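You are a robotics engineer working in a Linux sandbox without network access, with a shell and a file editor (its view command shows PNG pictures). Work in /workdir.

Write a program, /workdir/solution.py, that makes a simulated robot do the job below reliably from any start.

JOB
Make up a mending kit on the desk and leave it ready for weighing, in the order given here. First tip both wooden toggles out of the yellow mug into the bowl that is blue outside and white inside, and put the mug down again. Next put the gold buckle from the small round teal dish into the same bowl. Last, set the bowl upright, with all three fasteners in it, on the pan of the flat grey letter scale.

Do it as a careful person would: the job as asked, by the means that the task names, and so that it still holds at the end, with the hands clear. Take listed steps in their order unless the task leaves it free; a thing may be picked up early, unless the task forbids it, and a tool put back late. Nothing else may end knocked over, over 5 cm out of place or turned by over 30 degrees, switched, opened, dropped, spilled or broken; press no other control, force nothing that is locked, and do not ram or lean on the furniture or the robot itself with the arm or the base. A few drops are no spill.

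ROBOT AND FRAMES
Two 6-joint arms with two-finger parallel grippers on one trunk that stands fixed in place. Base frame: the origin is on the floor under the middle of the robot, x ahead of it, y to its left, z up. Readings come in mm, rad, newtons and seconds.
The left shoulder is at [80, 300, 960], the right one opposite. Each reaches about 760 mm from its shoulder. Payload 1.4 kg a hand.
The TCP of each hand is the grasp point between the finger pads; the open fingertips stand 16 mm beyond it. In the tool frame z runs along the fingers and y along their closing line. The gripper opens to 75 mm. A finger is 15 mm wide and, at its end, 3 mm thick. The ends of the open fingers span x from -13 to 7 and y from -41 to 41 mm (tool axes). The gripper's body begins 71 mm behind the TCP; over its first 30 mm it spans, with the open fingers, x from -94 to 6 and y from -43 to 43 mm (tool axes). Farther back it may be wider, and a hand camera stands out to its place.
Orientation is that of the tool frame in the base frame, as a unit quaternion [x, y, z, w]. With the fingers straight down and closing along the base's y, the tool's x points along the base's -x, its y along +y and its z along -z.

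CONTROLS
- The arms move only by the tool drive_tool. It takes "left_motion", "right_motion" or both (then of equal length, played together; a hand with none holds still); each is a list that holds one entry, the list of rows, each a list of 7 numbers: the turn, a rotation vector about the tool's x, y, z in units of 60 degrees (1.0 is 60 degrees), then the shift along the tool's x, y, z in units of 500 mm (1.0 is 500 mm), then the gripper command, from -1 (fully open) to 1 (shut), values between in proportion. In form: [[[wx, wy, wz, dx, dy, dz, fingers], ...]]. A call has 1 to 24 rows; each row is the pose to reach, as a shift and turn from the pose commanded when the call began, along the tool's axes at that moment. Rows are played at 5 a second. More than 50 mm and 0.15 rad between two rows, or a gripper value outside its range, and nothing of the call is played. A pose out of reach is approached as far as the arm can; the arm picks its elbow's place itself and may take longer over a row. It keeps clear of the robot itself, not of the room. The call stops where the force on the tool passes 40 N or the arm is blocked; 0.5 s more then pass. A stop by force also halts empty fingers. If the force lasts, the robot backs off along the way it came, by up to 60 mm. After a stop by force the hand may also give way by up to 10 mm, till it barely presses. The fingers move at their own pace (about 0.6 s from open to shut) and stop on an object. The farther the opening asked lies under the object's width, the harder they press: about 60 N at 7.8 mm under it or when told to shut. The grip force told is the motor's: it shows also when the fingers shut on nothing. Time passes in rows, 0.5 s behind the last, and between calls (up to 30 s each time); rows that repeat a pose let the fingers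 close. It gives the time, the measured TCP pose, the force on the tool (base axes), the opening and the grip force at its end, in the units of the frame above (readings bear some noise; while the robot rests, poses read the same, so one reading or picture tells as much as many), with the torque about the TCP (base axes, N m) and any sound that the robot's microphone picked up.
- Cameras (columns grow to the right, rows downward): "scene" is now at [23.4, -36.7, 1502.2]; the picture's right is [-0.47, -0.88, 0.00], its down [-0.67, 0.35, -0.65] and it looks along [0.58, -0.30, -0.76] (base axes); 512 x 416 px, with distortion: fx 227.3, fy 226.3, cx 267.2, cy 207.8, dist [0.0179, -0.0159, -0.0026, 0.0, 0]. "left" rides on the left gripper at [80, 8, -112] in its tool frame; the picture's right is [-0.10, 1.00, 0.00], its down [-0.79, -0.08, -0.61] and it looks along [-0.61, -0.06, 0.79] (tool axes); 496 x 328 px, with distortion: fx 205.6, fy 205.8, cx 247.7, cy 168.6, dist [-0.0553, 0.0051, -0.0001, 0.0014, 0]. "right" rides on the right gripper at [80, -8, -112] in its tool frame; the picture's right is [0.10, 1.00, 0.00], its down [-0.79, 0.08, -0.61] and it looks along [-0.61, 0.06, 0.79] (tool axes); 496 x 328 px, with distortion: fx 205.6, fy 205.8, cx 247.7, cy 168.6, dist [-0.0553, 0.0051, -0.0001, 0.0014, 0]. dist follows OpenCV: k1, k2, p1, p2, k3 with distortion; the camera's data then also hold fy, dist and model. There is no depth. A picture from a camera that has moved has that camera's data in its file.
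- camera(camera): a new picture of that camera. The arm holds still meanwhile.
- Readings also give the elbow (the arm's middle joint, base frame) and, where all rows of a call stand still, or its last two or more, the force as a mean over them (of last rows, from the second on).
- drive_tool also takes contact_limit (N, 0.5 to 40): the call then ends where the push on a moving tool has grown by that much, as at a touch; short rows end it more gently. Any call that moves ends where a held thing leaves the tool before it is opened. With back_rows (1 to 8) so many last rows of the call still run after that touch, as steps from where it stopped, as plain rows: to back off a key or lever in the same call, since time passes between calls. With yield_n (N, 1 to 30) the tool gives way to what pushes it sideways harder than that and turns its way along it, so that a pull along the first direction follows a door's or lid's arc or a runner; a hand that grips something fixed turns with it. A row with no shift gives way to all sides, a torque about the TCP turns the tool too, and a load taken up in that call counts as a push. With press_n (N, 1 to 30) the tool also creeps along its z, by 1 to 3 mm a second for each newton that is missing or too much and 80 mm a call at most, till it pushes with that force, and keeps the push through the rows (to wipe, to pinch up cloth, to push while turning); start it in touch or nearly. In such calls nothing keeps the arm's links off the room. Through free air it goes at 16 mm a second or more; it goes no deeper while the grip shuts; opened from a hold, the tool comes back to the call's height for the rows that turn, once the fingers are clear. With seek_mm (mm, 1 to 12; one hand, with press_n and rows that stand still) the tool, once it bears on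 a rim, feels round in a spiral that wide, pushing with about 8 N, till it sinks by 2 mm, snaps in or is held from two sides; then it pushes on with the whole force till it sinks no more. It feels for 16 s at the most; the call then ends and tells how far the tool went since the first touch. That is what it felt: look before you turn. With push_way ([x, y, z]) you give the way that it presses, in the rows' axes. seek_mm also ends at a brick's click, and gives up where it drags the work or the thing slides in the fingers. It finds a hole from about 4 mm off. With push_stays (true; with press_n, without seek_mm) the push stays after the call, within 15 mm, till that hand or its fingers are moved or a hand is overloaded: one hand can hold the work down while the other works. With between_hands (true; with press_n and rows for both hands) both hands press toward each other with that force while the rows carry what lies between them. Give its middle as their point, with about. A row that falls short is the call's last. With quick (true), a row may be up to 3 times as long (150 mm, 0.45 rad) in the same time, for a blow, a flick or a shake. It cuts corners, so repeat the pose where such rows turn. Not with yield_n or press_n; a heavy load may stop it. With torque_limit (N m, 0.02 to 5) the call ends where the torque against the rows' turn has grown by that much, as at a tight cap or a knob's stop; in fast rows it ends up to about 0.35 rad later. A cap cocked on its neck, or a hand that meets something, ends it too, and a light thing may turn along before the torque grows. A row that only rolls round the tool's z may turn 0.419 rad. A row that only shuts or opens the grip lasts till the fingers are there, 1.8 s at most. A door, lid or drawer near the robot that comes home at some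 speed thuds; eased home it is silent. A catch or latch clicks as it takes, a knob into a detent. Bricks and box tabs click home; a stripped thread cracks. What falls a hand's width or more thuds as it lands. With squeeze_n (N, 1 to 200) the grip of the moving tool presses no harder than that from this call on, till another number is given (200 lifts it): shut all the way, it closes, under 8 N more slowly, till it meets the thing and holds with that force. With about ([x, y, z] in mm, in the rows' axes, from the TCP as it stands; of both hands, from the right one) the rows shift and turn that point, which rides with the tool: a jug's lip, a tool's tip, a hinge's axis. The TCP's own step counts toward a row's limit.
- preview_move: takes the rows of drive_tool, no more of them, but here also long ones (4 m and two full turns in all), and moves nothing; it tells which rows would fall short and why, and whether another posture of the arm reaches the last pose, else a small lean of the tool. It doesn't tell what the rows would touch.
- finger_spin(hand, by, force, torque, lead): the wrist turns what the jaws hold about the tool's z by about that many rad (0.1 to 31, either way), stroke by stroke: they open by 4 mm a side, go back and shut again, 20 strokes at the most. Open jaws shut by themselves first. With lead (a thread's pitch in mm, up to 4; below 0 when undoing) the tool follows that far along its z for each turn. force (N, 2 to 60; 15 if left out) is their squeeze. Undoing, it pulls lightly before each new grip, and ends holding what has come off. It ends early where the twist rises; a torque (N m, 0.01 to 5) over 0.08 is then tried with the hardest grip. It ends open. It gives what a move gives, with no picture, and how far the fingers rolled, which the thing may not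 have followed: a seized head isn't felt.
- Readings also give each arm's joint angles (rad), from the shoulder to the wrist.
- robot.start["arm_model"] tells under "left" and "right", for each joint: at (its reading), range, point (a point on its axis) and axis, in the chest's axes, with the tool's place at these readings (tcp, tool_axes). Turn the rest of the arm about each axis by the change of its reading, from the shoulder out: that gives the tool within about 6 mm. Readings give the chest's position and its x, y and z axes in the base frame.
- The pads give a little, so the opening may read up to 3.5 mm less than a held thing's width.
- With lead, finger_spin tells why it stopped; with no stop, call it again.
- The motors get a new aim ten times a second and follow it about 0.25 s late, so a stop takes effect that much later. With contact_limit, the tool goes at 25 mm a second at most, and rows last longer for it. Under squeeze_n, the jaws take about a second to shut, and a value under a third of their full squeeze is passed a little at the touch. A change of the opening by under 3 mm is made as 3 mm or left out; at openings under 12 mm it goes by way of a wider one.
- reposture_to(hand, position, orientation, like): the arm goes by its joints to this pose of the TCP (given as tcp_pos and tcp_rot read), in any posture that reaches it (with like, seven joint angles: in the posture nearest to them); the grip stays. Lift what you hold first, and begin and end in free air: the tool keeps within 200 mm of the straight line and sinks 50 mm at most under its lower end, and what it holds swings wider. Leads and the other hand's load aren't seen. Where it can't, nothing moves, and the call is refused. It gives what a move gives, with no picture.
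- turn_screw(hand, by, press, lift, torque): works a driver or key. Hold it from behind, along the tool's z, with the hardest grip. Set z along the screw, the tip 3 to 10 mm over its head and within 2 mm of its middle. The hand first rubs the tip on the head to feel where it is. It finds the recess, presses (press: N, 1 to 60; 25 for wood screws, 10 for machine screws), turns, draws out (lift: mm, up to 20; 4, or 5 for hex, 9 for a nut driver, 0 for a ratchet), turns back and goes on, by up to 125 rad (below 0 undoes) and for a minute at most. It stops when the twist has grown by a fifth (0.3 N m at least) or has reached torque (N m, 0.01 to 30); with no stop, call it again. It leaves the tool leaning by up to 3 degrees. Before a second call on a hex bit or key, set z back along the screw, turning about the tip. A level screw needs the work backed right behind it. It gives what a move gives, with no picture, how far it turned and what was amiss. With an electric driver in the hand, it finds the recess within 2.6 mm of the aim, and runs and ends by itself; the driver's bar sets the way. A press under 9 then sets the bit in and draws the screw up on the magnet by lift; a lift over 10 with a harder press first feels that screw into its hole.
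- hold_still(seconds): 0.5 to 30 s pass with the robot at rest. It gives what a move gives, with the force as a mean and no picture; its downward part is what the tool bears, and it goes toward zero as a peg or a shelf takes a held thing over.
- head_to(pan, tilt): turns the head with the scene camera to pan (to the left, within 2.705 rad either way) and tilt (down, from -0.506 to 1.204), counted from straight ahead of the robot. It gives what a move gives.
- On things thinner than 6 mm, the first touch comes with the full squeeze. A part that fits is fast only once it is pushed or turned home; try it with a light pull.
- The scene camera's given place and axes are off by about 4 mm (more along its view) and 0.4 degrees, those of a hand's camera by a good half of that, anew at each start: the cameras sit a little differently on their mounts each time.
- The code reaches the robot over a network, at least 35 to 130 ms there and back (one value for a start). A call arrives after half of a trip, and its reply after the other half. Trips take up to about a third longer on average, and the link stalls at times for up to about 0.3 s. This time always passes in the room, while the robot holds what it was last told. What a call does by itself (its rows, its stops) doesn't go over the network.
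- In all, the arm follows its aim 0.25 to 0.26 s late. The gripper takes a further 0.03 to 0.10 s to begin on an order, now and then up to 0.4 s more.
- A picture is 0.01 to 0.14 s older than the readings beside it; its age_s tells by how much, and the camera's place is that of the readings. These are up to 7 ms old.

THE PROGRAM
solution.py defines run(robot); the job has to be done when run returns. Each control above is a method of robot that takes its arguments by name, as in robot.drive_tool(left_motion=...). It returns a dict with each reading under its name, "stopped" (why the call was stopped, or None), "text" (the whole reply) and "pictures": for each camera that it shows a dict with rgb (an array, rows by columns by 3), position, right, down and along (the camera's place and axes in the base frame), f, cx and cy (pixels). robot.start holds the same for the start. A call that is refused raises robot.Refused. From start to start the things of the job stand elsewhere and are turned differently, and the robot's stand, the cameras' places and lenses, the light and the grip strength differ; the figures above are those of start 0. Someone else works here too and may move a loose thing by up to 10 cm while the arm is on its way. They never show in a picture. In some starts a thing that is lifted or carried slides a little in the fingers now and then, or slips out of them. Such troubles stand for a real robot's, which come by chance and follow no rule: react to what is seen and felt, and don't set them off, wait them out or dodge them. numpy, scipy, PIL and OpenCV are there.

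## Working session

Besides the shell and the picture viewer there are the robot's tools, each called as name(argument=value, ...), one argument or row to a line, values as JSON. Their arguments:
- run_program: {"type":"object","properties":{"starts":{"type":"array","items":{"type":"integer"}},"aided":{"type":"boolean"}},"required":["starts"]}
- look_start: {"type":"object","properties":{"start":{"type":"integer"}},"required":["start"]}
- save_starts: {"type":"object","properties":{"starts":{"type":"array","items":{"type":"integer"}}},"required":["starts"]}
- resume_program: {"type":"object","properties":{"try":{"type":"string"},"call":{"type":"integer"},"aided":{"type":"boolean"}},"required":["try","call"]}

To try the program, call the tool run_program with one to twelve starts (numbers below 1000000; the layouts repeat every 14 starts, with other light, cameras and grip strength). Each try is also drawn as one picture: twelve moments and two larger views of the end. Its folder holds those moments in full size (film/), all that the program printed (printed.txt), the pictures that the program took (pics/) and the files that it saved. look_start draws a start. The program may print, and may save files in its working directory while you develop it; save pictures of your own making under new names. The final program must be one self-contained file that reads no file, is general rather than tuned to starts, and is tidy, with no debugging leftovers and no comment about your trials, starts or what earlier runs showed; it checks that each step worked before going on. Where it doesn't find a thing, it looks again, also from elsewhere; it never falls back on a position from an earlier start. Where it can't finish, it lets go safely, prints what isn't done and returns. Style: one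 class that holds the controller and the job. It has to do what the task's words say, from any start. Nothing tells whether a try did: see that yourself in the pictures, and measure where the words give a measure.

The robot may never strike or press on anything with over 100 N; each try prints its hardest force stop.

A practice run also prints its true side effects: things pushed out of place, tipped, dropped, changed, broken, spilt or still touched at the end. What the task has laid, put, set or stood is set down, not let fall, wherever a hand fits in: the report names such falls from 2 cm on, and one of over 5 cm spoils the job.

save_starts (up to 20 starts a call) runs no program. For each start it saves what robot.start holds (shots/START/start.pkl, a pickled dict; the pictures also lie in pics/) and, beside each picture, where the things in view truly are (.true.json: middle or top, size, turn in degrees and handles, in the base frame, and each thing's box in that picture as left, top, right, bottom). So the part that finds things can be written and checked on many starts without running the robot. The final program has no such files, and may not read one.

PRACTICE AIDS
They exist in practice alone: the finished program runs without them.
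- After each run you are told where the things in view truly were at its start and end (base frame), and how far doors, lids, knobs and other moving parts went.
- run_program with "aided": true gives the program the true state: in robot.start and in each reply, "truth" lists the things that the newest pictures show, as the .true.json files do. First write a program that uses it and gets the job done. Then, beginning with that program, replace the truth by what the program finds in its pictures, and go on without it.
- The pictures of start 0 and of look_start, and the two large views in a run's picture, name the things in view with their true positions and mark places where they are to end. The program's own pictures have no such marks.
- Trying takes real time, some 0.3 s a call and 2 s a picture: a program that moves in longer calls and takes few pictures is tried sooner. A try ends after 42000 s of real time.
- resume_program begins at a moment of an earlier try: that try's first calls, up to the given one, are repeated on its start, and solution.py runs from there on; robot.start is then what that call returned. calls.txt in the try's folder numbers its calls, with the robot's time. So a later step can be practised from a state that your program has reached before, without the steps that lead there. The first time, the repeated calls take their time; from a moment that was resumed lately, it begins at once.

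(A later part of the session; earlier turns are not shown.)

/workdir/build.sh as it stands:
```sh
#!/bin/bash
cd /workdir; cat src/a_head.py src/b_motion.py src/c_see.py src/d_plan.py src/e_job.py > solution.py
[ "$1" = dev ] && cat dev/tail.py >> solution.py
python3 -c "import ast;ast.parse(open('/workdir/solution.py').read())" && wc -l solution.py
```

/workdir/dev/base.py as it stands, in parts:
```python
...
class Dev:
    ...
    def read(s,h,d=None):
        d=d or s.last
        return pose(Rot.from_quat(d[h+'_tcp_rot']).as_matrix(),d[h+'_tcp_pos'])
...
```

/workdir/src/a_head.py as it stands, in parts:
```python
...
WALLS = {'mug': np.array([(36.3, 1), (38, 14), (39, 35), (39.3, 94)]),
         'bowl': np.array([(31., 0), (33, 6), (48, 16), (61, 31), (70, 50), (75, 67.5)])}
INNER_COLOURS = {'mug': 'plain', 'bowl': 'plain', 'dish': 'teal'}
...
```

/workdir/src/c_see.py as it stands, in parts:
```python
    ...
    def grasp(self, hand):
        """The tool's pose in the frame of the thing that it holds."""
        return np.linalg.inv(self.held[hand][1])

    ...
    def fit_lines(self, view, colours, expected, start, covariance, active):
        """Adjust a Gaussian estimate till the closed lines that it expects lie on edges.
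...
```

```bash
cd /workdir && cat src/c_see.py
```

```text
    # ------------------------------------------------------------------ seeing

    def camera_pose(self, view, estimate=None):
        error = (self.estimate if estimate is None else estimate)[SLOTS[view['name']]]
        if view['name'] == 'scene':
            return view['given'] @ nudged(error)
        return tool_at(view['name'], view['joints'] + error) @ view['mount']

    def pixels(self, view, points):
        return project(view, self.camera_pose(view), points)

    def take_view(self, name):
        """A new picture, with its colours and with the pixels that the robot leaves free."""
        view = dict(self.robot.camera(camera=name)['pictures'][name], name=name)
        view.update(colour_layers(view['rgb']))
        axes = np.stack([view['right'], view['down'], view['along']], 1)
        view['given'] = pose_from(Rotation.from_matrix(axes), view['position'])
        if name != 'scene':
            view['joints'] = self.read_joints(name)
            view['mount'] = np.linalg.solve(self.read_tool(name), view['given'])
        view['free'] = np.ones(view['light'].shape, np.float32)
        for hand in HANDS:
            for part in self.robot_parts(hand, own=hand == name):
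                if carried(np.linalg.inv(view['given']), part)[:, 2].min() > 5:
                    paint(view['free'], self.pixels(view, part), 0)
        view['open'] = view['free'].copy()
        for hand in HANDS:
            if self.held[hand]:
                self.cover(view, view['free'], self.held[hand][0], self.held_pose(hand))
        return view

    def robot_parts(self, hand, own):
        """Convex clouds of points round an arm's parts; only the gripper for its own camera."""
        *frames, tool = arm_frames(hand, self.joints(hand))
        inner, spare = self.width(hand) / 2, 2 if own else 8
        finger = np.array([(x, inner + y, z) for x, z, thick in
                           ((7 + spare, 16 + spare, 4), (-13 - spare, 16 + spare, 4),
                            (6 + spare, -52, 20), (6 + spare, -75, 20), (-94 - spare, -68, 20))
                           for y in (-spare, thick + spare)])
        body = np.stack(combinations((8, -96), (-48, 48), (-62, -101)), 1)
        parts = [carried(tool, part) for part in (finger, finger * (1, -1, 1), body)]
        if own:
            return parts
        ball = np.vstack([ring(1, 0, 12), ring(0.7, 0.7, 8), ring(0.7, -0.7, 8), [(0, 0, 1)]])
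        shoulder, elbow, wrist, swing = (frame[:3, 3] for frame in frames[1:5])
        palm, lens = carried(tool, np.array([(-44, 0, -100), HAND_CAMERA]))
        fore = carried(frames[2], np.array([(-60., 0, 0)]))[0]
        rods = ((shoulder, elbow, 55), (elbow, fore, 62), (fore, wrist, 45), (wrist, swing, 48),
                (swing, palm, 46), (palm, lens, 24))
        return parts + [np.vstack([a + radius * ball, b + radius * ball]) for a, b, radius in rods]

    def holder(self, name):
        return next((hand for hand, load in self.held.items() if load and load[0] == name), None)

    def held_pose(self, hand):
        return self.tool(hand) @ self.held[hand][1]

    def grasp(self, hand):
        """The tool's pose in the frame of the thing that it holds."""
        return np.linalg.inv(self.held[hand][1])

    def cover(self, view, mask, name, pose):
        """Strike from a mask what a thing hides."""
        points = outline(name)
        points = carried(pose, points + 0.1 * (points - points.mean(0)))
        paint(mask, self.pixels(view, points), 0)

    def from_above(self, view, layers, middle, height, half, step):
        """Layers of a picture, resampled on a level square; and the places of its cells."""
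        x, y = stencil(half, step)
        places = np.stack([middle[0] + x, middle[1] + y, np.full(x.shape, height)], -1)
        pixels = self.pixels(view, places)
        return [sample(layer, pixels) for layer in layers], places

    def search_area(self, name, everywhere):
        """Middle and radius of the area in which a thing is looked for."""
        if everywhere or name not in self.things:
            return np.array([450., 0.]), 620.
        return self.things[name][:2, 3], 150.

    def guesses(self, view, name, everywhere):
        """Places where a round thing may stand: where it was, and where its colours show."""
        radius, height = RIMS[name]
        known = [self.things[name][:3, 3]] if name in self.things else []
        yield from known
        inner = view[INNER_COLOURS[name]]
        outer = view['wood'] if name == 'dish' else 1 - inner
        middle, reach = self.search_area(name, everywhere)
        (inner, outer, yellow, free), places = self.from_above(
            view, (inner, outer, view['yellow'], view['free']), middle,
            (known[0][2] if known else DESK) + height, reach + 100, 4)
        distance = np.hypot(*stencil(1.6 * radius, 4)) / radius
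        score = (share(inner, free, (distance > 0.45) & (distance < 0.88))
                 * share(outer, free, (distance > 1.1) & (distance < 1.3)))
        if name == 'mug':
            score *= ramp(share(yellow, free, (distance > 1) & (distance < 1.6)), 0.01, 0.07)
        score[np.linalg.norm(places[..., :2] - middle, axis=-1) > reach] = 0
        for _ in range(4):
            place = places[peak(score)]
            if score.max() > 0.3 and elevation(view['given'][:3, 3] - place) > rad(22):
                yield place - (0, 0, height)
            score[np.linalg.norm(places - place, axis=-1) < radius] = 0

    def edges_beside(self, view, colour, pixels, reach):
        """For each pixel of a closed line round a colour, the edge beside it: its pixel, its
        normal, whether there is one, and whether one could have been seen."""
        along = np.roll(pixels, -1, 0) - np.roll(pixels, 1, 0)
        normals = along[:, ::-1] * (1, -1) / (np.linalg.norm(along, axis=1)[:, None] + 1e-9)
        normals *= np.sign(((pixels - pixels.mean(0)) * normals).sum())
        steps = np.arange(-reach - 2.5, reach + 2.6, 0.5)
        lines = pixels[:, None] + steps[:, None] * normals[:, None]
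        rgb, light, inside, free = (sample(view[layer], lines)
                                    for layer in ('smooth', 'light', colour, 'free'))
        slope = np.linalg.norm(rgb[:, 6:-4] - rgb[:, 4:-6], axis=2)
        free = np.minimum(free[:, :-10], free[:, 10:]) > 0.99
        goes_on = np.minimum(inside[:, 8:-2], inside[:, 10:])
        if colour == 'plain':
            goes_on *= ramp(light[:, 10:] - light[:, :-10], -0.6, -0.15)
        fitting = slope * free * inside[:, 1:-9] * (1 - goes_on)
        row, best = np.arange(len(pixels)), np.clip(fitting.argmax(1), 1, slope.shape[1] - 2)
        before, top, after = (slope[row, best + i] for i in (-1, 0, 1))
        between = (before - after) / np.minimum(2 * (before - 2 * top + after), -1e-6)
        edges = pixels + (steps[5:-5][best] + np.clip(between, -1, 1) / 2)[:, None] * normals
        found = (fitting[row, best] > 5) & (fitting.argmax(1) == best)
        return edges, normals, found, free[:, free.shape[1] // 2]

    def fit_lines(self, view, colours, expected, start, covariance, active):
        """Adjust a Gaussian estimate till the closed lines that it expects lie on edges.

        expected maps the estimate to one array of pixels for each line. The estimate ends with
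        one spare number for each line, by which it may appear too wide. Gives the new estimate
        and its covariance, or None if the picture bears out none of the lines.
        """
        values, known = start.copy(), np.linalg.inv(covariance)
        nudges = np.eye(len(start))[active] * 1e-4
        size = expected(start).std(1).max()
        for reach in np.minimum((28, 16, 8, 4, 3), max(0.8 * size, 6)):
            edges, normals, found, visible = map(np.array, zip(*(
                self.edges_beside(view, colour, pixels, reach)
                for colour, pixels in zip(colours, expected(values)))))
            if found.sum() < 12:
                return None

            def misses(guess):
                return ((expected(guess) - edges) * normals).sum(-1) + guess[-len(colours):, None]

            for _ in range(3):
                miss = misses(values)[found]
                slopes = np.stack([misses(values + nudge)[found] - miss for nudge in nudges]) / 1e-4
                weighted = slopes / (1 + (miss * 5 / reach) ** 2) / max(reach / 6, 1) ** 2
                information, pull = known.copy(), known @ (values - start)
                information[np.ix_(active, active)] += weighted @ slopes.T
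                pull[active] += weighted @ miss
                values = values - np.linalg.solve(information, pull)
        hits = (found & (np.abs(misses(values)) < 1.2)).sum(1)
        view['fit'] = hits, visible.sum(1), (values - start) @ known @ (values - start)
        if (values - start) @ known @ (values - start) < 45 and np.any(
                hits >= np.maximum(0.7 * visible.sum(1), 24)):
            return values, np.linalg.inv(information)
        return None

    def look(self, camera, everywhere=False):
        """Take a picture and bring the things' places and the camera's error up to date.
        The view's 'seen' names the things that it shows."""
        view = self.take_view(camera)
        if camera != 'scene':
            self.covariance[SLOTS[camera], SLOTS[camera]] += (OFFSET_SPREAD / 5) ** 2
        standing = [name for name in RIMS if not self.holder(name)]
        standing.sort(key=lambda name: np.linalg.norm(
            self.estimate[SLOTS[name]] - view['given'][:2, 3]) / RIMS[name][0])
        view['seen'] = {name for name in standing if any(
            self.measure(view, name, guess) for guess in self.guesses(view, name, everywhere))}
        for name in self.things.keys() & standing:
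            way = self.estimate[SLOTS[name]] - self.things[name][:2, 3]
            self.things[name] = shift(*way, 0) @ self.things[name]
        if camera == 'scene' and self.find_scale(view, everywhere):
            view['seen'].add('scale')
        if 'dish' in self.things and self.buckle_in_dish is not None:
            self.things['buckle'] = self.things['dish'] @ self.buckle_in_dish
        return view

    def shows(self, view, name):
        if name == 'buckle':
            return view['name'] != 'scene' and self.find_buckle(view)
        return name in view['seen']

    def hides(self, view, name):
        """Whether the robot and its load hide most of a thing's place."""
        around = carried(self.things[name], ring(*RIMS.get(name, (90., 0.))))
        return sample(view['free'], self.pixels(view, around)[None]).mean() < 0.55

    def measure(self, view, name, guess):
        """Fit a round thing near a guessed place. If the picture bears it out, take it into
        the estimate, either as standing where it was or as having been moved."""
        lines = lines_of(name, self.camera_pose(view)[:3, 3] - guess)
        if not lines:
            return False
        size, points = len(self.estimate), np.array(list(lines.values()))
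        fresh = size + np.arange(2)
        start = np.r_[self.estimate, guess[:2], np.zeros(len(lines))]
        covariance = np.diag(np.r_[np.zeros(size), 30., 30., [0.4] * len(lines)] ** 2)
        covariance[:size, :size] = self.covariance

        def expected(values):
            return project(view, self.camera_pose(view, values), points + (*values[fresh], guess[2]))

        fit = self.fit_lines(view, list(lines), expected, start, covariance,
                             np.r_[SLOTS[view['name']], size:len(start)])
        if fit is None:
            return False
        values, covariance = fit
        gap = np.eye(len(values))[fresh] - np.eye(len(values))[SLOTS[name]]
        weight = np.linalg.inv(gap @ covariance @ gap.T + 2. * np.eye(2))
        unmoved = name in self.things and gap @ values @ weight @ gap @ values < 14
        place = shift(*values[fresh], guess[2])
        camera = np.linalg.solve(place, self.camera_pose(view, values))
        if name == 'bowl' and not (unmoved or self.looks_like_bowl(view, camera)):
            return False
        if name == 'mug':
            matches = self.mug_matches(view, camera)
            view['mugness'] = matches.max()
            if matches.max() < (0.35 if unmoved else 0.55):
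                return False
            trust = 1. if 'plain' in lines else 0.1
            self.handle_signs = trust * matches + (1 - 0.3 * trust) * unmoved * self.handle_signs
            place = place @ turn(2, YAWS[self.handle_signs.argmax()])
        if unmoved:
            gain = covariance @ gap.T @ weight
            values, covariance = values - gain @ gap @ values, covariance - gain @ gap @ covariance
        keep = np.arange(size)
        keep[SLOTS[name]] = fresh
        self.estimate = values[keep]
        self.covariance = (covariance + covariance.T)[np.ix_(keep, keep)] / 2
        self.things[name] = place
        return True

    def note_place(self, name, pose, doubt):
        """Record where a round thing should be now, give or take so many mm."""
        slot = SLOTS[name]
        self.things[name] = shift(*pose[:3, 3]) @ turn(2, bearing_of(pose[:, 0]))
        self.estimate[slot] = pose[:2, 3]
        self.covariance[slot, :] = self.covariance[:, slot] = 0
        self.covariance[slot, slot] = doubt ** 2
        if name == 'mug':
            self.handle_signs = 0.3 / doubt * np.cos(YAWS - bearing_of(pose[:, 0]))

    def looks_like_bowl(self, view, camera):
        """Whether a rim, seen from a camera pose in its own frame, is darker or bluer just
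        outside than inside."""
        toward = turn(2, bearing_of(camera[:, 3]) + rad(np.arange(-60, 61, 5)))
        near, far = (project(view, camera, carried(toward, np.array(points))) for points in (
            [(74., 0, 63), (72, 0, 57), (70, 0, 51)], [(-70., 0, 58), (-64, 0, 44)]))
        colours = [sample(view['smooth'], pixels)[sample(view['free'], pixels) > 0.99]
                   for pixels in (near, far)]
        if min(map(len, colours)) < 8:
            return False
        red, green, blue = np.log((np.median(colours[0], 0) + 6) / (np.median(colours[1], 0) + 6))
        view['bowlcol'] = blue - red, green
        return blue - red > 0.1 or green < -0.25

    def mug_matches(self, view, camera):
        """For each of YAWS, the overlap of the picture's yellow with that of a mug so turned,
        seen from a camera pose in the unturned mug's frame."""
        around = project(view, camera, np.vstack([ring(90, -5), ring(90, 105)]))
        near, body, mouth = np.zeros((3, *view['yellow'].shape), np.float32)
        paint(near, around, 1)
        paint(body, project(view, camera, wall_line('mug', camera[:3, 3])), 1)
        paint(mouth, project(view, camera, ring(*RIMS['mug'])), float(camera[2, 3] > MUG_HEIGHT))
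        left, top, width, height = cv2.boundingRect(near.astype(np.uint8))
        yellow, near, body, mouth = (image[top:top + height, left:left + width] for image in
                                     (view['yellow'], near * view['free'], body, mouth))
        bar = np.array([(x, y, z) for x, z in ((4, 0), (-4, 0), (0, 4), (0, -4)) for y in (-7, 7)])
        knots = np.insert(HANDLE, 1, 0, axis=1)[:, None] + bar
        pieces = np.concatenate([knots[1:], knots[:-1]], axis=1)
        matches = []
        for handle in project(view, camera, carried(turn(2, YAWS)[:, None], pieces)) - (left, top):
            shape = body.copy()
            for piece in handle:
                paint(shape, piece, 1)
            shape *= (1 - mouth) * near
            both = (shape * yellow).sum()
            matches.append(both / (shape.sum() + (yellow * near).sum() - both + 1))
        return np.array(matches)

    def gauge(self, hand):
        """Measure how a held vessel sits in the fingers, if the hand's camera can tell."""
        name, in_tool = self.held[hand]
        if name not in WALLS:
            return
        view = self.take_view(hand)
        view['free'] = view['open']
        for sunk in (0, 12, 24):
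            guess = shift(*-sunk * self.tool(hand)[2, :3]) @ in_tool
            for _ in range(2):
                guess = guess if guess is None else self.fit_in_tool(view, name, guess)
            if guess is not None:
                self.held[hand] = name, guess
                return

    def fit_in_tool(self, view, name, guess):
        lines = lines_of(name, np.linalg.solve(guess, view['mount'])[:3, 3])
        points = carried(guess, np.array(list(lines.values())))
        spread = np.r_[8., 3, 8, 0.1, 0.25, 0.1, [0.4] * len(lines)]

        def expected(values):
            return project(view, view['mount'], carried(nudged(values[:6]), points))

        fit = self.fit_lines(view, list(lines), expected, 0 * spread, np.diag(spread ** 2),
                             np.arange(len(spread)))
        return None if fit is None else nudged(fit[0][:6]) @ guess

    def beside_vessels(self, view):
        """The pixels that the robot, the mug and the bowl leave free."""
        free = view['free'].copy()
        for name in ('mug', 'bowl'):
            if name in self.things and not self.holder(name):
                self.cover(view, free, name, self.things[name])
        return free

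    def find_scale(self, view, everywhere):
        """Look for the grey slab on the wood. Its pose's x points away from its display."""
        free, known = self.beside_vessels(view), self.things.get('scale')
        (middle, reach), yaws = self.search_area('scale', everywhere), rad(np.arange(0, 180, 10))
        for step in (8., 3.):
            (grey, wood, seen), places = self.from_above(
                view, (view['plain'], view['wood'], free), middle, DESK + SCALE_HEIGHT * 0.7,
                reach + 160, step)
            scores = []
            for yaw in yaws:
                out = beyond(SCALE_SIZE, *stencil(170, step, yaw))
                score = (share(grey, seen, (out < 0) & (out > -22))
                         * share(wood, seen, (out > 4) & (out < 26)))
                score[np.linalg.norm(places[..., :2] - middle[:2], axis=-1) > reach] = 0
                scores.append((score.max(), places[peak(score)], yaw))
            likeness, middle, yaw = max(scores, key=lambda entry: entry[0])
            reach, yaws = 20, yaw + rad(np.arange(-8, 9, 2))
        view['scale'] = likeness
        unmoved = known is not None and np.linalg.norm(known[:2, 3] - middle[:2]) < 20
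        if likeness < (0.58 if unmoved else 0.7):
            return False
        scale = shift(*middle[:2], DESK + SCALE_HEIGHT) @ turn(2, yaw)
        evidence = [self.panel_contrast(view, free, scale @ turn(2, way)) for way in (0, np.pi)]
        if known is not None:
            evidence[int(known[:3, 0] @ scale[:3, 0] < 0)] += 0.08
        self.things['scale'] = scale @ turn(2, np.pi * np.argmax(evidence))
        return True

    def panel_contrast(self, view, free, scale):
        """How uneven the scale's top is where this pose would put its display and button."""
        x, y = np.mgrid[-97:-76:2, -64:34:2]
        pixels = self.pixels(view, carried(scale, np.stack([x, y, 0 * x], -1).astype(float)))
        light, seen = sample(view['light'], pixels), sample(free, pixels) > 0.99
        if seen.mean() < 0.5:
            return 0.06
        return float(np.std(light[seen]))

    def find_buckle(self, view):
        """Look for the buckle in the dish and, failing that, round its last place."""
        last, dish = self.things['buckle'], self.things['dish']
        areas = [(dish[:3, 3] + (0, 0, DISH_FLOOR), 32)] * ('dish' in view['seen'])
        for middle, half in areas + [((*last[:2, 3], self.ground(last)), 130)]:
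            pose = self.match_buckle(view, middle, half)
            if pose is not None:
                pose = self.things['buckle'] = pose @ turn(2, np.pi * (pose[:, 0] @ last[:, 0] < 0))
                in_dish = middle[2] == dish[2, 3] + DISH_FLOOR
                self.buckle_in_dish = np.linalg.solve(dish, pose) if in_dish else None
                return True
        return False

    def ground(self, pose):
        """The height of the desk or the scale under a pose."""
        over_scale = 'scale' in self.things and np.all(
            np.abs(np.linalg.solve(self.things['scale'], pose)[:2, 3]) < np.array(SCALE_SIZE) / 2)
        return DESK + SCALE_HEIGHT * over_scale

    def match_buckle(self, view, middle, half):
        """The pose of the gold frame lying level with a point, x along its length, or None."""
        free, foot, yaws = self.beside_vessels(view), middle[2], rad(np.arange(0, 180, 9))
        for step in (1.3, 0.7):
            (gold, seen), places = self.from_above(
                view, (view['gold'], free), middle, foot + 3, half + 25, step)
            seen, scores = (seen > 0.99).astype(np.float32), []
            for yaw in yaws:
                along, across = stencil(25, step, yaw)
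                out = beyond(BUCKLE_SIZE, along, across)
                bars, area = (out < 0) & ((out > -2.8) | (np.abs(along) < 1.3)), out < 5
                bars = cv2.GaussianBlur(bars.astype(np.float32), (0, 0), 1 / step)
                mean, square = (share(gold ** power, seen, area, 1e-3) for power in (1, 2))
                spread = np.sqrt(np.maximum(square - mean ** 2, 0) + 0.04 ** 2)
                score = (share(gold, seen, bars, 1e-3) - mean) / spread
                score *= share(seen, np.ones_like(seen), area) > 0.7
                scores.append((score.max() * bars[area].mean() / bars[area].std(),
                               places[peak(score)], yaw))
            likeness, middle, yaw = max(scores, key=lambda entry: entry[0])
            half, yaws = 4, yaw + rad(np.arange(-8, 9, 2))
        view['buckle'] = likeness
        return shift(*middle[:2], foot) @ turn(2, yaw) if likeness > 0.5 else None

    def bowl_contents(self, view):
        """How many toggles show in the bowl, and whether the buckle does, by their colours."""
        bowl, (radius, height) = self.things['bowl'], RIMS['bowl']
        inside = np.zeros_like(view['free'])
        paint(inside, self.pixels(view, carried(bowl, ring(radius - 5, height))), 1)
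        (red, blue, inside), places = self.from_above(
            view, (view['red'], view['blue'], inside * view['free']), bowl[:2, 3],
            bowl[2, 3] + BOWL_FLOOR + 8, 60, 1)
        inside = (inside > 0.99) & (np.linalg.norm(places[..., :2] - bowl[:2, 3], axis=-1) < 60)
        if not inside.any():
            return 0, False
        red, blue = (layer[inside] - np.median(layer[inside]) for layer in (red, blue))
        golden = (-blue - 1.2 * red > 0.09) & (blue < -0.18)
        brown = (red > max(0.55 * red.max(), 0.12)) & ~golden
        view['areas'] = int(brown.sum()), int(golden.sum())
        return round(brown.sum() / TOGGLE_AREA), golden.sum() > 0.2 * BUCKLE_AREA
```

```bash
cd /workdir && cat src/e_job.py && cat dev/tail.py && cat t_dbg.py
```

```text
    # ------------------------------------------------------------------ handling

    def swung(self, hand, toward, most):
        """The tool's first pose, with only the arm's base turned toward some joint angles."""
        joints = self.home[hand] + self.offsets(hand)
        joints[0] += np.clip(toward[0] - joints[0], -most, most)
        return tool_at(hand, joints)

    def park(self, hand):
        """Take an arm back, the way that it came, to near its first place."""
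        if hand in self.at_work:
            joints = self.joints(hand)
            self.opening[hand] = FULL_OPENING
            for most in (rad(22), rad(7)):
                self.follow(hand, self.route(hand, self.swung(hand, joints, most), land=False))
            self.at_work.remove(hand)

    def unfold(self, hand):
        """Move a hand straight outward if its camera is close to the arm's base."""
        tool, base = self.aimed_tool(hand), self.aim[hand][0]
        room = np.linalg.norm((carried(tool, HAND_CAMERA[None])[0] - ARM_BASE[hand])[:2])
        if room < BASE_RADIUS + 45:
            way = BASE_RADIUS + 75 - room
            self.slide(hand, shift(way * np.cos(base), way * np.sin(base), 0) @ tool, step=30)
            self.home[hand] = self.aim[hand]

    def travel(self, hand, goal):
        """Take a hand to a tool pose. An arm first swings clear of whatever it stands beside."""
        self.park(other_than(hand))
        if hand not in self.at_work:
            self.at_work.add(hand)
            self.unfold(hand)
            gate = self.swung(hand, joints_for(hand, goal), rad(22))
            self.follow(hand, self.route(hand, gate, land=False), pause=0)
        self.follow(hand, self.route(hand, goal))

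    def choose(self, plan):
        """The hand that suits a plan best, with a liking for the one that is at work."""
        return min(HANDS, key=lambda hand: plan(hand)[0] - 1.5 * (hand in self.at_work))

    def require(self, *names):
        for name in names:
            if name not in self.things:
                raise RuntimeError(f'the {name} was not found')

    def survey(self):
        """Find the things; where one does not show, look from elsewhere."""
        pan, tilt = self.reading['head pan, tilt']
        missing = {'scale', *RIMS} - self.look('scene', everywhere=True)['seen']
        for hand in HANDS:
            if missing & RIMS.keys():
                missing -= self.look(hand, everywhere=True)['seen']
        for turned in (0.5, -0.5, 1.1, -1.1):
            if missing:
                self.reading = self.robot.head_to(pan=float(np.clip(pan + turned, -2.7, 2.7)),
                                                  tilt=0.9)
                missing -= self.look('scene', everywhere=True)['seen']
        if abs(self.reading['head pan, tilt'][0] - pan) > 0.1:
            self.reading = self.robot.head_to(pan=float(pan), tilt=float(tilt))
        for hand in HANDS:
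            if missing:
                self.travel(hand, shift(0, 0, 60) @ self.swung(hand, [pan], rad(22)))
                for camera in ('scene', hand):
                    missing -= self.look(camera, everywhere=True)['seen']
                self.park(hand)

    def inspect(self, name, hand=None, slope=rad(42), side=0.):
        """A hand camera's view of a thing from close by, following it if it has been moved."""
        for further in (0, 0, 0.7, -0.7):
            point = self.things[name][:3, 3] + (0, 0, 0.6 * RIMS.get(name, (0, 0))[1])

            def plan(hand):
                return self.plan_view(hand, point, slope, side + further)

            looker = hand if hand and plan(hand)[0] < IMPOSSIBLE else self.choose(plan)
            cost, tools = plan(looker)
            if cost >= IMPOSSIBLE:
                break
            self.opening[looker] = FULL_OPENING
            self.travel(looker, tools[0])
            view = self.look(looker)
            if not self.shows(view, name):
                self.look('scene')
            elif np.linalg.norm(self.things[name][:2, 3] - point[:2]) < 45:
                return view
        raise RuntimeError(f'the {name} does not show from close by')

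    def sighted(self, hand, name):
        """Look for a thing and correct its place. One that a load is to go to may be hidden
        under that load, as long as it shows nowhere else."""
        if self.held[hand]:
            view = self.look('scene')
            return (self.shows(view, name) or self.hides(view, name)
                    or self.shows(self.look(hand), name))
        return any(self.shows(self.look(camera), name) for camera in (hand, 'scene'))

    def close_in(self, hand, name, plan):
        """Go to a plan's first pose, till the thing is seen to lie as planned. Gives its poses."""
        for _ in range(4):
            cost, tools = plan(hand)
            if cost >= IMPOSSIBLE:
                raise RuntimeError(f'the {hand} hand cannot get at the {name}')
            planned_for, load = self.things[name], self.held[hand]
            self.travel(hand, tools[0])
            self.settle(hand)
            if not self.sighted(hand, name):
                raise RuntimeError(f'the {name} is lost from sight')
            corrected = self.things[name] @ np.linalg.inv(planned_for) @ tools
            if load:
                self.gauge(hand)
                corrected = corrected @ load[1] @ np.linalg.inv(self.held[hand][1])
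            change = np.linalg.solve(tools[-1], corrected[-1])
            if np.linalg.norm(change[:3, 3]) < 12 and np.linalg.norm(rotation_vector(change)) < 0.1:
                self.slide(hand, corrected[0])
                return corrected
        raise RuntimeError(f'the {name} does not stay in its place')

    def pick_up(self, name, plan):
        """Grasp a thing with the hand that suits the plan and lift it a little. Gives the hand."""
        hand = self.choose(plan)
        tool = plan(hand)[1][-1]
        side = bearing_of(tool[:, 2] - tool[:, 0]) - bearing_of(tool[:3, 3] - ARM_BASE[hand])
        self.inspect(name, hand, side=np.clip(wrapped(side) / 2, -0.5, 0.5))
        if self.choose(plan) != hand:
            hand = other_than(hand)
            self.inspect(name, hand)
        self.opening[hand] = FULL_OPENING
        tool = self.reach_in(hand, name, self.close_in(hand, name, plan)[-1])
        self.fingers(hand, 0)
        self.held[hand] = name, np.linalg.solve(tool, self.things[name])
        self.check_hold(hand)
        grasp, width = self.grasp(hand), self.width(hand)
        self.slide(hand, shift(0, 0, 25) @ tool, step=6)
        self.check_hold(hand)
        self.gauge(hand)
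        slid = np.linalg.solve(grasp, self.grasp(hand))[:3, 3]
        if np.linalg.norm(slid) > 11 and slid[2] < 0 or self.width(hand) < width - 3:
            raise RuntimeError(f'the {name} has slid in the fingers')
        self.settle(hand, 7)
        return hand

    def reach_in(self, hand, name, tool):
        """Bring the open fingers round a thing. Gives the pose of the grasp, corrected."""
        self.fingers(hand, WORK_OPENING, pause=2)
        self.slide(hand, shift(0, 0, 7 * (name == 'buckle')) @ tool, step=8)
        self.settle(hand)
        if name == 'buckle':
            self.touch_down(hand)
            return shift(0, 0, (self.tool(hand) - tool)[2, 3]) @ tool
        grasp = np.linalg.solve(self.things[name], tool)
        if name == 'mug' and self.shows(self.look(hand), name):
            if np.linalg.norm((self.things[name] @ grasp - tool)[:3, 3]) > 14:
                raise RuntimeError('the mug is not between the fingers')
            tool = self.things[name] @ grasp
            self.slide(hand, tool)
            self.settle(hand)
        return tool

    def holds(self, hand):
        least, most = GRIP_WIDTHS[self.held[hand][0]]
        return least < self.width(hand) < most

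    def check_hold(self, hand):
        if not self.holds(hand):
            raise RuntimeError(f'the {hand} hand has no hold of the {self.held[hand][0]}')

    def set_down(self, hand, tool):
        """Lower a held thing till it stands, let it take its own weight, let go and back off."""
        self.slide(hand, shift(0, 0, -4) @ tool, step=5)
        self.check_hold(hand)
        name, place = self.held[hand][0], self.held_pose(hand)
        self.held[hand], self.trim[hand] = None, np.zeros(6)
        self.follow(hand, [self.joints(hand)])
        if name in RIMS:
            place[2, 3] = self.ground(place)
            self.note_place(name, place, 6.)
        self.withdraw(hand)

    def withdraw(self, hand, opening=WORK_OPENING):
        """Open the fingers, gently at first, and draw them back."""
        self.fingers(hand, min(self.width(hand) + 10, opening))
        self.fingers(hand, opening, pause=2)
        self.slide(hand, way_in(self.aimed_tool(hand))[0], step=10)

    def put_back(self, hand):
        above, tool = self.plan_return(hand)[1]
        if np.linalg.norm((tool - self.tool(hand))[:3, 3]) > 40:
            self.travel(hand, above)
            self.settle(hand, 4)
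            self.gauge(hand)
            above, tool = self.plan_return(hand)[1]
            self.slide(hand, above)
        self.set_down(hand, tool)

    def let_go(self):
        """After trouble: set down what is still held, free the fingers, and clear the view."""
        for hand in list(self.at_work):
            if self.held[hand]:
                self.fingers(hand, 0)
            if self.held[hand] and self.holds(hand):
                self.put_back(hand)
            else:
                if self.held[hand]:
                    self.note_loss(hand)
                self.withdraw(hand, max(self.opening[hand], WORK_OPENING))
            self.park(hand)

    def note_loss(self, hand):
        """A thing has left the fingers: it is to be looked for under them."""
        name, pose = self.held[hand][0], self.held_pose(hand)
        self.held[hand] = None
        pose[2, 3] = self.ground(pose)
        if name == 'buckle':
            self.things[name], self.buckle_in_dish = shift(*pose[:3, 3]), None
        else:
            self.note_place(name, pose, 30.)

    # ------------------------------------------------------------------ the job

    def tip_toggles(self):
        self.require('mug', 'bowl')
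        hand = self.pick_up('mug', self.plan_mug)
        tools = self.close_in(hand, 'bowl', lambda hand: self.plan_tipping(hand, self.grasp(hand)))
        joints = joints_for(hand, tools)
        self.follow(hand, joints, pause=5)
        self.follow(hand, joints[::-2])
        self.put_back(hand)

    def lay_buckle(self):
        self.require('dish', 'bowl')
        hand = self.pick_up('buckle', self.plan_buckle)
        cost, tools = self.plan_upending(hand)
        if cost < IMPOSSIBLE:
            self.travel(hand, tools[0])
        for tool in self.close_in(hand, 'bowl', self.plan_laying)[1:]:
            self.slide(hand, tool, step=20, pause=0)
        self.check_hold(hand)
        self.held[hand] = None
        self.withdraw(hand, self.width(hand) + 14)

    def weigh_bowl(self):
        self.require('bowl', 'scale')
        hand = self.pick_up('bowl', self.plan_bowl)
        tools = self.close_in(
            hand, 'scale', lambda hand: self.plan_weighing(hand, self.grasp(hand), self.tool(hand)))
        self.set_down(hand, tools[-1])

    def look_into_bowl(self, buckle):
        """Whether the buckle, or else both toggles, show in the bowl from one of three sides."""
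        self.require('bowl')
        for side in (0., 0.8, -0.8):
            view = self.inspect('bowl', slope=rad(62), side=side)
            toggles, gold = self.bowl_contents(view)
            if gold if buckle else toggles >= 2:
                return True
        return False

    def toggles_are_in(self):
        return self.look_into_bowl(buckle=False)

    def buckle_is_in(self):
        return self.look_into_bowl(buckle=True)

    def bowl_is_on_pan(self):
        self.require('bowl', 'scale')
        self.inspect('bowl', slope=rad(50))
        self.look('scene')
        off = self.things['bowl'][:3, 3] - self.pan()
        return abs(off[2]) < 5 and np.linalg.norm(off) < 36

    def achieve(self, step, is_done):
        """Do a step till it is seen to be done, some times at the most."""
        troubled = False
        for _ in range(5):
            try:
                if troubled:
                    self.let_go()
                    self.survey()
                    if is_done():
                        return True
                step()
                if is_done():
                    return True
                troubled = False
            except (RuntimeError, self.robot.Refused) as trouble:
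                print(f'Trouble: {trouble}')
                troubled = True
        return False

    def run(self):
        steps = [('tip both toggles into the bowl', self.tip_toggles, self.toggles_are_in),
                 ('put the buckle into the bowl', self.lay_buckle, self.buckle_is_in),
                 ('set the bowl on the scale', self.weigh_bowl, self.bowl_is_on_pan)]
        self.survey()
        while steps and self.achieve(*steps[0][1:]):
            steps.pop(0)
        if not steps:
            print('The mending kit stands on the scale.')
            return
        try:
            self.let_go()
        except (RuntimeError, self.robot.Refused) as trouble:
            print(f'Trouble: {trouble}')
        print('Not done: ' + '; '.join(step[0] for step in steps))


def run(robot):
    MendingKit(robot).run()


# ---- dev logging
import pickle as _pk, traceback as _tb, time as _time
np.set_printoptions(precision=1, suppress=True, linewidth=200)
_log, _txt = [], []
def _say(*a): _txt.append(' '.join(str(x) for x in a))
class _Spy:
    def __init__(s, r): s._r = r; s.start = r.start; s.Refused = r.Refused; s.n = 0; s.truth = r.start.get('truth'); s.pics = 0
    def __getattr__(s, name):
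        f = getattr(s._r, name)
        def call(**kw):
            s.n += 1
            out = f(**kw)
            if name == 'camera': s.truth = out.get('truth')
            if out.get('stopped'): _say('  STOP', s.n, out['text'][:400].replace('\n', ' | '))
            for l in out['text'].splitlines():
                if 'sound' in l or 'heard' in l or 'microphone' in l: _say('  SOUND', s.n, l)
            _log.append((name, kw, {k: v for k, v in out.items() if k != 'pictures'}))
            return out
        return call
_N = {'mug': 'mug', 'bowl': 'cereal bowl', 'dish': 'trinket dish', 'buckle': 'belt buckle', 'scale': 'letter scale pan'}
_views = []; _KEYS = ('rgb', 'position', 'right', 'down', 'along', 'f', 'fy', 'cx', 'cy', 'dist')
class _Dev(MendingKit):
    def look(self, camera, everywhere=False):
        state = self._state()
        v = MendingKit.look(self, camera, everywhere)
        _views.append((self.robot.n, camera, everywhere, state, {k: v[k] for k in ('rgb', 'position', 'right', 'down', 'along', 'f', 'fy', 'cx', 'cy', 'dist') if k in v}, self.robot.truth))
        o = f'#{self.robot.n} look {camera}:'
        T = {t['name']: t for t in self.robot.truth or []}
        for n in sorted(v['seen']):
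            p = self.pan() if n == 'scale' else self.things[n][:3, 3]
            t = T.get(_N[n])
            if t is None: o += f' {n}@{p[:2].round()}'; continue
            c = np.array((t.get('centre') or t['top'])[:2], float)
            y = rad(t.get('yaw', 0))
            if n == 'mug': c -= 19 * np.array([np.cos(y), np.sin(y)])
            o += f' {n}{(p[:2] - c).round()}'
            if n in ('mug', 'buckle'): o += '%+.0fdeg' % np.degrees(wrapped(bearing_of(self.things[n][:, 0]) - y))
        for k in ('scale', 'buckle', 'mugness'):
            if k in v: o += f' ({k} {v[k]:.2f})'
        _say(o)
        return v
    def bowl_contents(self, view):
        r = MendingKit.bowl_contents(self, view)
        _say('  contents', view.get('areas'), r); return r
    def find_buckle(self, view):
        r = MendingKit.find_buckle(self, view); _say('  buckle', r, '%.2f' % view['buckle'], self.things['buckle'][:3, 3].round()); return r
    def take_view(self, name):
        self._v = v = MendingKit.take_view(self, name); return v
    def gauge(self, hand):
        if self.held[hand][0] == 'buckle': return
        state = self._state(); a = self.grasp(hand); MendingKit.gauge(self, hand); v = self._v
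        _views.append((self.robot.n, hand, 'gauge', state, {k: v[k] for k in _KEYS if k in v}, self.robot.truth))
        d = np.linalg.solve(a, self.grasp(hand)); T = {t['name']: t for t in self.robot.truth or []}
        _say(f'#{self.robot.n} GAUGE', d[:3, 3].round(), np.degrees(rotation_vector(d)).round(), 'tcp at', self.grasp(hand)[:3, 3].round(), v.get('fit'), 'tilt %.0f true %s' % (np.degrees(np.arccos(min(self.held_pose(hand)[2, 2], 1))), T.get(_N[self.held[hand][0]], {}).get('tilt')))
    def _state(self): return _pk.dumps({k: v for k, v in self.__dict__.items() if k not in ('robot', '_v')})
    def settle(self, hand, tolerance=2.5):
        e0 = (self.tool(hand) - self.aimed_tool(hand))[:3, 3]; n = self.robot.n
        MendingKit.settle(self, hand, tolerance)
        _say(f'#{n} settle {hand} {e0} -> {(self.tool(hand) - self.aimed_tool(hand))[:3, 3]} in {self.robot.n - n} tcp {self.tool(hand)[:3, 3].round()}')
    def fingers(self, hand, opening, pause=3, **o):
        e0 = (self.tool(hand) - self.aimed_tool(hand))[:3, 3]
        MendingKit.fingers(self, hand, opening, pause, **o)
        _say(f"#{self.robot.n} fingers {hand} {opening:.0f} -> {self.width(hand)} err {e0} -> {(self.tool(hand) - self.aimed_tool(hand))[:3, 3]} F {self.reading.get(hand + '_wrist_force')}")
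    def pick_up(self, name, plan):
        _say('PICK', name, 't', self.reading['clock']); h = MendingKit.pick_up(self, name, plan)
        _say('  offsets', h, np.degrees(self.offsets(h)), 'lean %.0f' % np.degrees(np.arccos(-self.tool(h)[2, 2])), 'w', self.width(h)); return h
    def send(self, hand, commands, **o):
        try: MendingKit.send(self, hand, commands, **o)
        finally: self.track(hand)
    _last = None; _where = {}
    def track(self, hand):
        T = {t['name']: t for t in self.reading.get('truth') or []}
        name = self.held[hand][0] if self.held[hand] else None
        for n in ('mug', 'bowl', 'dish', 'buckle', 'scale'):
            t = T.get(_N[n])
            if t is None: continue
            c = np.array(t.get('centre') or t['top'], float)
            if n == name: self._where.pop(n, None); continue
            if n in self._where and np.linalg.norm(c - self._where[n]) > 6 and not (n == 'buckle' and name == 'bowl'):
                _say(f'  MOVED #{self.robot.n} {n} {c - self._where[n]} tcp-to-it {np.linalg.norm(self.tool(hand)[:3, 3] - c):.0f}')
            self._where[n] = c
        if name is None or _N[name] not in T: self._last = None if name is None else self._last; return
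        t = T[_N[name]]; P = self.held_pose(hand)
        loc = np.linalg.solve(self.tool(hand), np.r_[np.array(t['centre']) + (self.things['bowl'][:3, 3] - np.array(T['cereal bowl']['centre']) if 0 else 0), 1])[:3]
        d = t.get('tilt', 0) - np.degrees(np.arccos(np.clip(P[2, 2], -1, 1)))
        if self._last is None or abs(d - self._last) > 4: _say(f'  INHAND #{self.robot.n} {name} tilt-off {d:.0f} loc {loc.round()} w {self.width(hand)}')
        self._last = d
    def let_go(self):
        _say('LET GO', self.robot.n); MendingKit.let_go(self)
def run(robot):
    k = _Dev(_Spy(robot))
    try: k.run()
    except Exception: print(_tb.format_exc()[-900:])
    finally:
        _say('END t', k.reading['clock'], 'calls', k.robot.n)
        open('log.txt', 'w').write('\n'.join(_txt) + '\n'); _pk.dump(_log, open('log.pkl', 'wb')); _pk.dump(_views, open('views.pkl', 'wb'))
from t_seq import *
ims=[]
for d in sorted(glob.glob('runs/01[02]*/views.pkl')):
    run=d.split('/')[1]
    for e in views(run):
        k=restore(e)
        if e[1]=='scene' or k.holder('bowl')!=e[1]:continue
        a=k.grasp(e[1]);v=k.take_view(e[1]);k.take_view=lambda n:v;k.gauge(e[1]);p=k.held_pose(e[1]);d=np.linalg.solve(a,k.grasp(e[1]))
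        print(run,v.get('fit'),d[:3,3].round(),np.degrees(rotation_vector(d)).round(),k.grasp(e[1])[:3,3].round(),'tilt %.0f'%np.degrees(np.arccos(p[2,2])),[t['tilt'] for t in e[5] if t['name']=='cereal bowl'],'y in bowl',k.grasp(e[1])[:3,1])
        im=v['rgb'][:,:,::-1].copy()
        for L in lines_of('bowl',np.linalg.solve(p,k.camera_pose(v))[:3,3]).values():
            for q in k.pixels(v,carried(p,L)):cv2.circle(im,tuple(int(round(a)) for a in q),1,(0,255,0),-1)
        ims.append(im[:220])
grid(ims,3)
```

```bash
cd /workdir && python3 - <<'E'
import re
s=open('src/a_head.py').read()
s=s.replace("'bowl': np.array([(31., 0), (33, 6), (48, 16), (61, 31), (70, 50), (75, 67.5)])}",
"'bowl': np.array([(33, 0), (37, 7), (49.6, 18), (57.3, 26), (64.3, 36), (70, 48),\n                           (75, 67.5)])}")
open('src/a_head.py','w').write(s)
E
./build.sh dev; cat t_seq.py; python3 t_dbg.py
```

```text
1459 solution.py
# replays all pictures of runs in order with the current seeing code (own estimate, recorded arm state)
from replay import *
N = {'mug': 'mug', 'bowl': 'cereal bowl', 'dish': 'trinket dish', 'buckle': 'belt buckle', 'scale': 'letter scale pan'}
def errs(k,v,tr):
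    T={t['name']:t for t in tr or []};o=''
    for n in sorted(v['seen']):
        p=k.pan() if n=='scale' else k.things[n][:3,3];t=T.get(N[n])
        if t is None:o+=f' {n}@{p[:2].round()}';continue
        c=np.array((t.get('centre') or t['top'])[:2],float);y=rad(t.get('yaw',0))
        if n=='mug':c-=19*np.array([np.cos(y),np.sin(y)])
        o+=' %s(%.0f,%.0f)'%(n,*(p[:2]-c))
        if n=='mug':o+='%+.0f'%np.degrees(wrapped(bearing_of(k.things[n][:,0])-y))
    return o
def seq(run):
    last=None
    for e in views(run):
        if e[2]=='gauge': continue
        k=restore(e)
        if last is not None:
            for a in('estimate','covariance','handle_signs'):setattr(k,a,getattr(last,a))
            old=k.things;k.things=last.things
            for n in('mug','bowl'):
                if last.holder(n) and not k.holder(n):k.note_place(n,old[n],6.)
        t0=time.process_time();v=k.look(e[1],e[2]);v['time']=time.process_time()-t0;last=k
        yield e,k,v
if __name__=='__main__':
  for run in sys.argv[1:]:
    print(run)
    for e,k,v in seq(run):
        print(' ',e[0],e[1],errs(k,v,e[5]),' '.join(f'{a}={np.round(v[a],2)}' for a in('mugness','bowlcol') if a in v),'%.1fs'%v['time'])
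010_start4 (array([46]), array([48]), np.float64(0.0735887207620435)) [ 4.  2. -2.] [-5. -4.  3.] [-13.  70.  53.] tilt 6 [6] y in bowl [-0.09  0.96 -0.26]
010_start4 (array([47]), array([48]), np.float64(0.0019782708287861364)) [ 4.  1. -2.] [-5. -4.  3.] [-13.  70.  53.] tilt 6 [6] y in bowl [-0.08  0.96 -0.26]
010_start6 (array([51]), array([55]), np.float64(0.06119559185198238)) [-1.  1. -0.] [-3.  1. 12.] [-55.  43.  53.] tilt 10 [9] y in bowl [-0.71  0.68 -0.17]
010_start8 (array([49]), array([54]), np.float64(0.09676781633728622)) [ 0.  0. -4.] [-5. -3.  7.] [-45.  53.  55.] tilt 9 [9] y in bowl [-0.57  0.79 -0.2 ]
012_start112 (array([47]), array([48]), np.float64(0.00012987610578386974)) [ 5.  0. -1.] [ 5. -3. -3.] [-14. -68.  53.] tilt 6 [6] y in bowl [0.07 0.96 0.26]
012_start113 (array([50]), array([60]), np.float64(0.009320582286847366)) [ 2.  0. -3.] [-4. -2.  8.] [32. 62. 53.] tilt 9 [9] y in bowl [ 0.53  0.82 -0.21]
012_start114 (array([40]), array([59]), np.float64(0.015272640544838454)) [-0.  0. -0.] [ 0.  0. -0.] [ 26. -64.  52.] tilt 0 [10] y in bowl [-0.36  0.87  0.34]
012_start114 (array([41]), array([60]), np.float64(0.001198059497380955)) [-0.  0. -0.] [ 0.  0. -0.] [ 26. -64.  52.] tilt 0 [10] y in bowl [-0.36  0.87  0.34]
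012_start117 (array([42]), array([57]), np.float64(0.027359625802397855)) [ 1. -1. -5.] [ 3. -1. -9.] [  5. -71.  54.] tilt 9 [8] y in bowl [-0.2   0.96  0.19]
```

View /workdir/v/a.png

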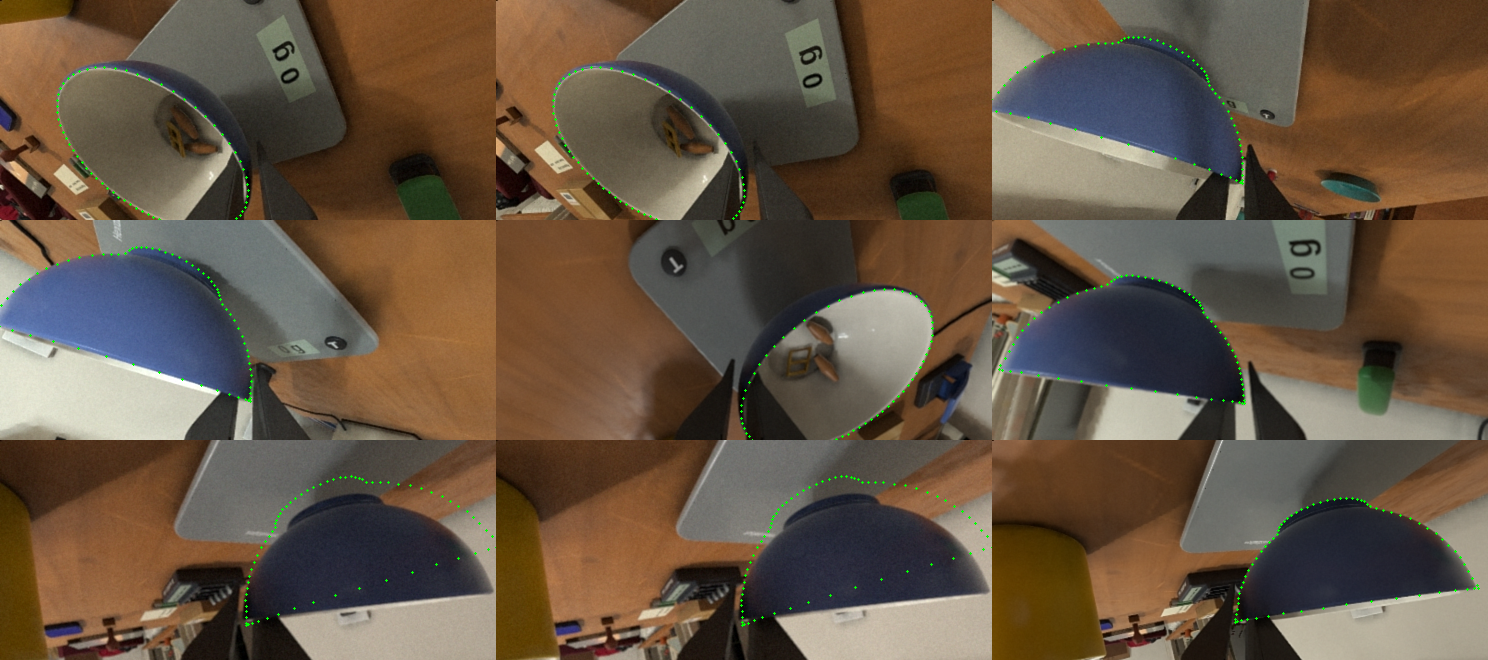

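```bash
cd /workdir && python3 - <<'E'
s=open('src/c_see.py').read()
s=s.replace("def fit_lines(self, view, colours, expected, start, covariance, active):","def fit_lines(self, view, colours, expected, start, covariance, active, enough=0.7):")
s=s.replace("hits >= np.maximum(0.7 * visible.sum(1), 24)","hits >= np.maximum(enough * visible.sum(1), 24)")
s=s.replace("""                             np.arange(len(spread)))
""","""                             np.arange(len(spread)), enough=0.6)
""")
s=s.replace("""and its covariance, or None if the picture bears out none of the lines.""","""and its covariance, or None if the picture bears out enough of none of the lines.""")
open('src/c_see.py','w').write(s)
s=open('t_dbg.py').read()
s=s.replace("'y in bowl',k.grasp(e[1])[:3,1])","seat(k.grasp(e[1])),seat(a))")
s=s.replace("ims=[]\n","""ims=[]
def seat(g):
    n=g[:3,1]*np.sign(g[:2,1]@g[:2,3]);f=g[:3,2]-g[:3,0];t=np.array([-n[1],n[0],0])/np.hypot(*n[:2]);t*=np.sign(t@f)
    return 'slope %.0f lean %.0f r %.1f fwd %.1f z %.0f'%(np.degrees(-np.arcsin(n[2])),np.degrees(np.arcsin(g[:3,2]@t)),g[:2,3]@n[:2]/np.hypot(*n[:2]),g[:3,3]@t,g[2,3])
""",1)
open('t_dbg.py','w').write(s)
E
./build.sh dev; python3 t_dbg.py | cut -c1-12,60-
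```

```text
1459 solution.py
010_start4 (07620435)) [ 4.  2. -2.] [-5. -4.  3.] [-13.  70.  53.] tilt 6 [6] slope 15 lean 5 r 70.9 fwd -7.0 z 53 slope 20 lean 0 r 69.0 fwd 0.0 z 52
010_start4 (08287861364)) [ 4.  1. -2.] [-5. -4.  3.] [-13.  70.  53.] tilt 6 [6] slope 15 lean 5 r 70.4 fwd -7.1 z 53 slope 20 lean 0 r 69.0 fwd 0.0 z 52
010_start6 (185198238)) [-1.  1. -0.] [-3.  1. 12.] [-55.  43.  53.] tilt 10 [9] slope 10 lean 46 r 69.7 fwd -7.4 z 53 slope 20 lean 45 r 69.0 fwd -0.0 z 52
010_start8 (633728622)) [ 0.  0. -4.] [-5. -3.  7.] [-45.  53.  55.] tilt 9 [9] slope 11 lean 49 r 69.9 fwd -5.4 z 55 slope 20 lean 45 r 69.0 fwd -0.0 z 52
012_start11287610578386974)) [ 5.  0. -1.] [ 5. -3. -3.] [-14. -68.  53.] tilt 6 [6] slope 15 lean 4 r 68.8 fwd -8.6 z 53 slope 20 lean 0 r 69.0 fwd 0.0 z 52
012_start113582286847366)) [ 2.  0. -3.] [-4. -2.  8.] [32. 62. 53.] tilt 9 [9] slope 12 lean 48 r 69.5 fwd -7.0 z 53 slope 20 lean 45 r 69.0 fwd -0.0 z 52
012_start114640544838454)) [-0.  1. -4.] [ 5. -3. -9.] [ 24. -65.  55.] tilt 10 [10] slope 10 lean 48 r 68.8 fwd -5.4 z 55 slope 20 lean 45 r 69.0 fwd -0.0 z 52
012_start114059497380955)) [-1.  1. -4.] [ 5. -3. -9.] [ 25. -65.  55.] tilt 11 [10] slope 10 lean 49 r 69.3 fwd -5.7 z 55 slope 20 lean 45 r 69.0 fwd -0.0 z 52
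012_start117625802397855)) [ 1. -1. -5.] [ 3. -1. -9.] [  5. -71.  54.] tilt 9 [8] slope 11 lean 47 r 70.5 fwd -9.6 z 54 slope 20 lean 45 r 69.0 fwd 0.0 z 52
```

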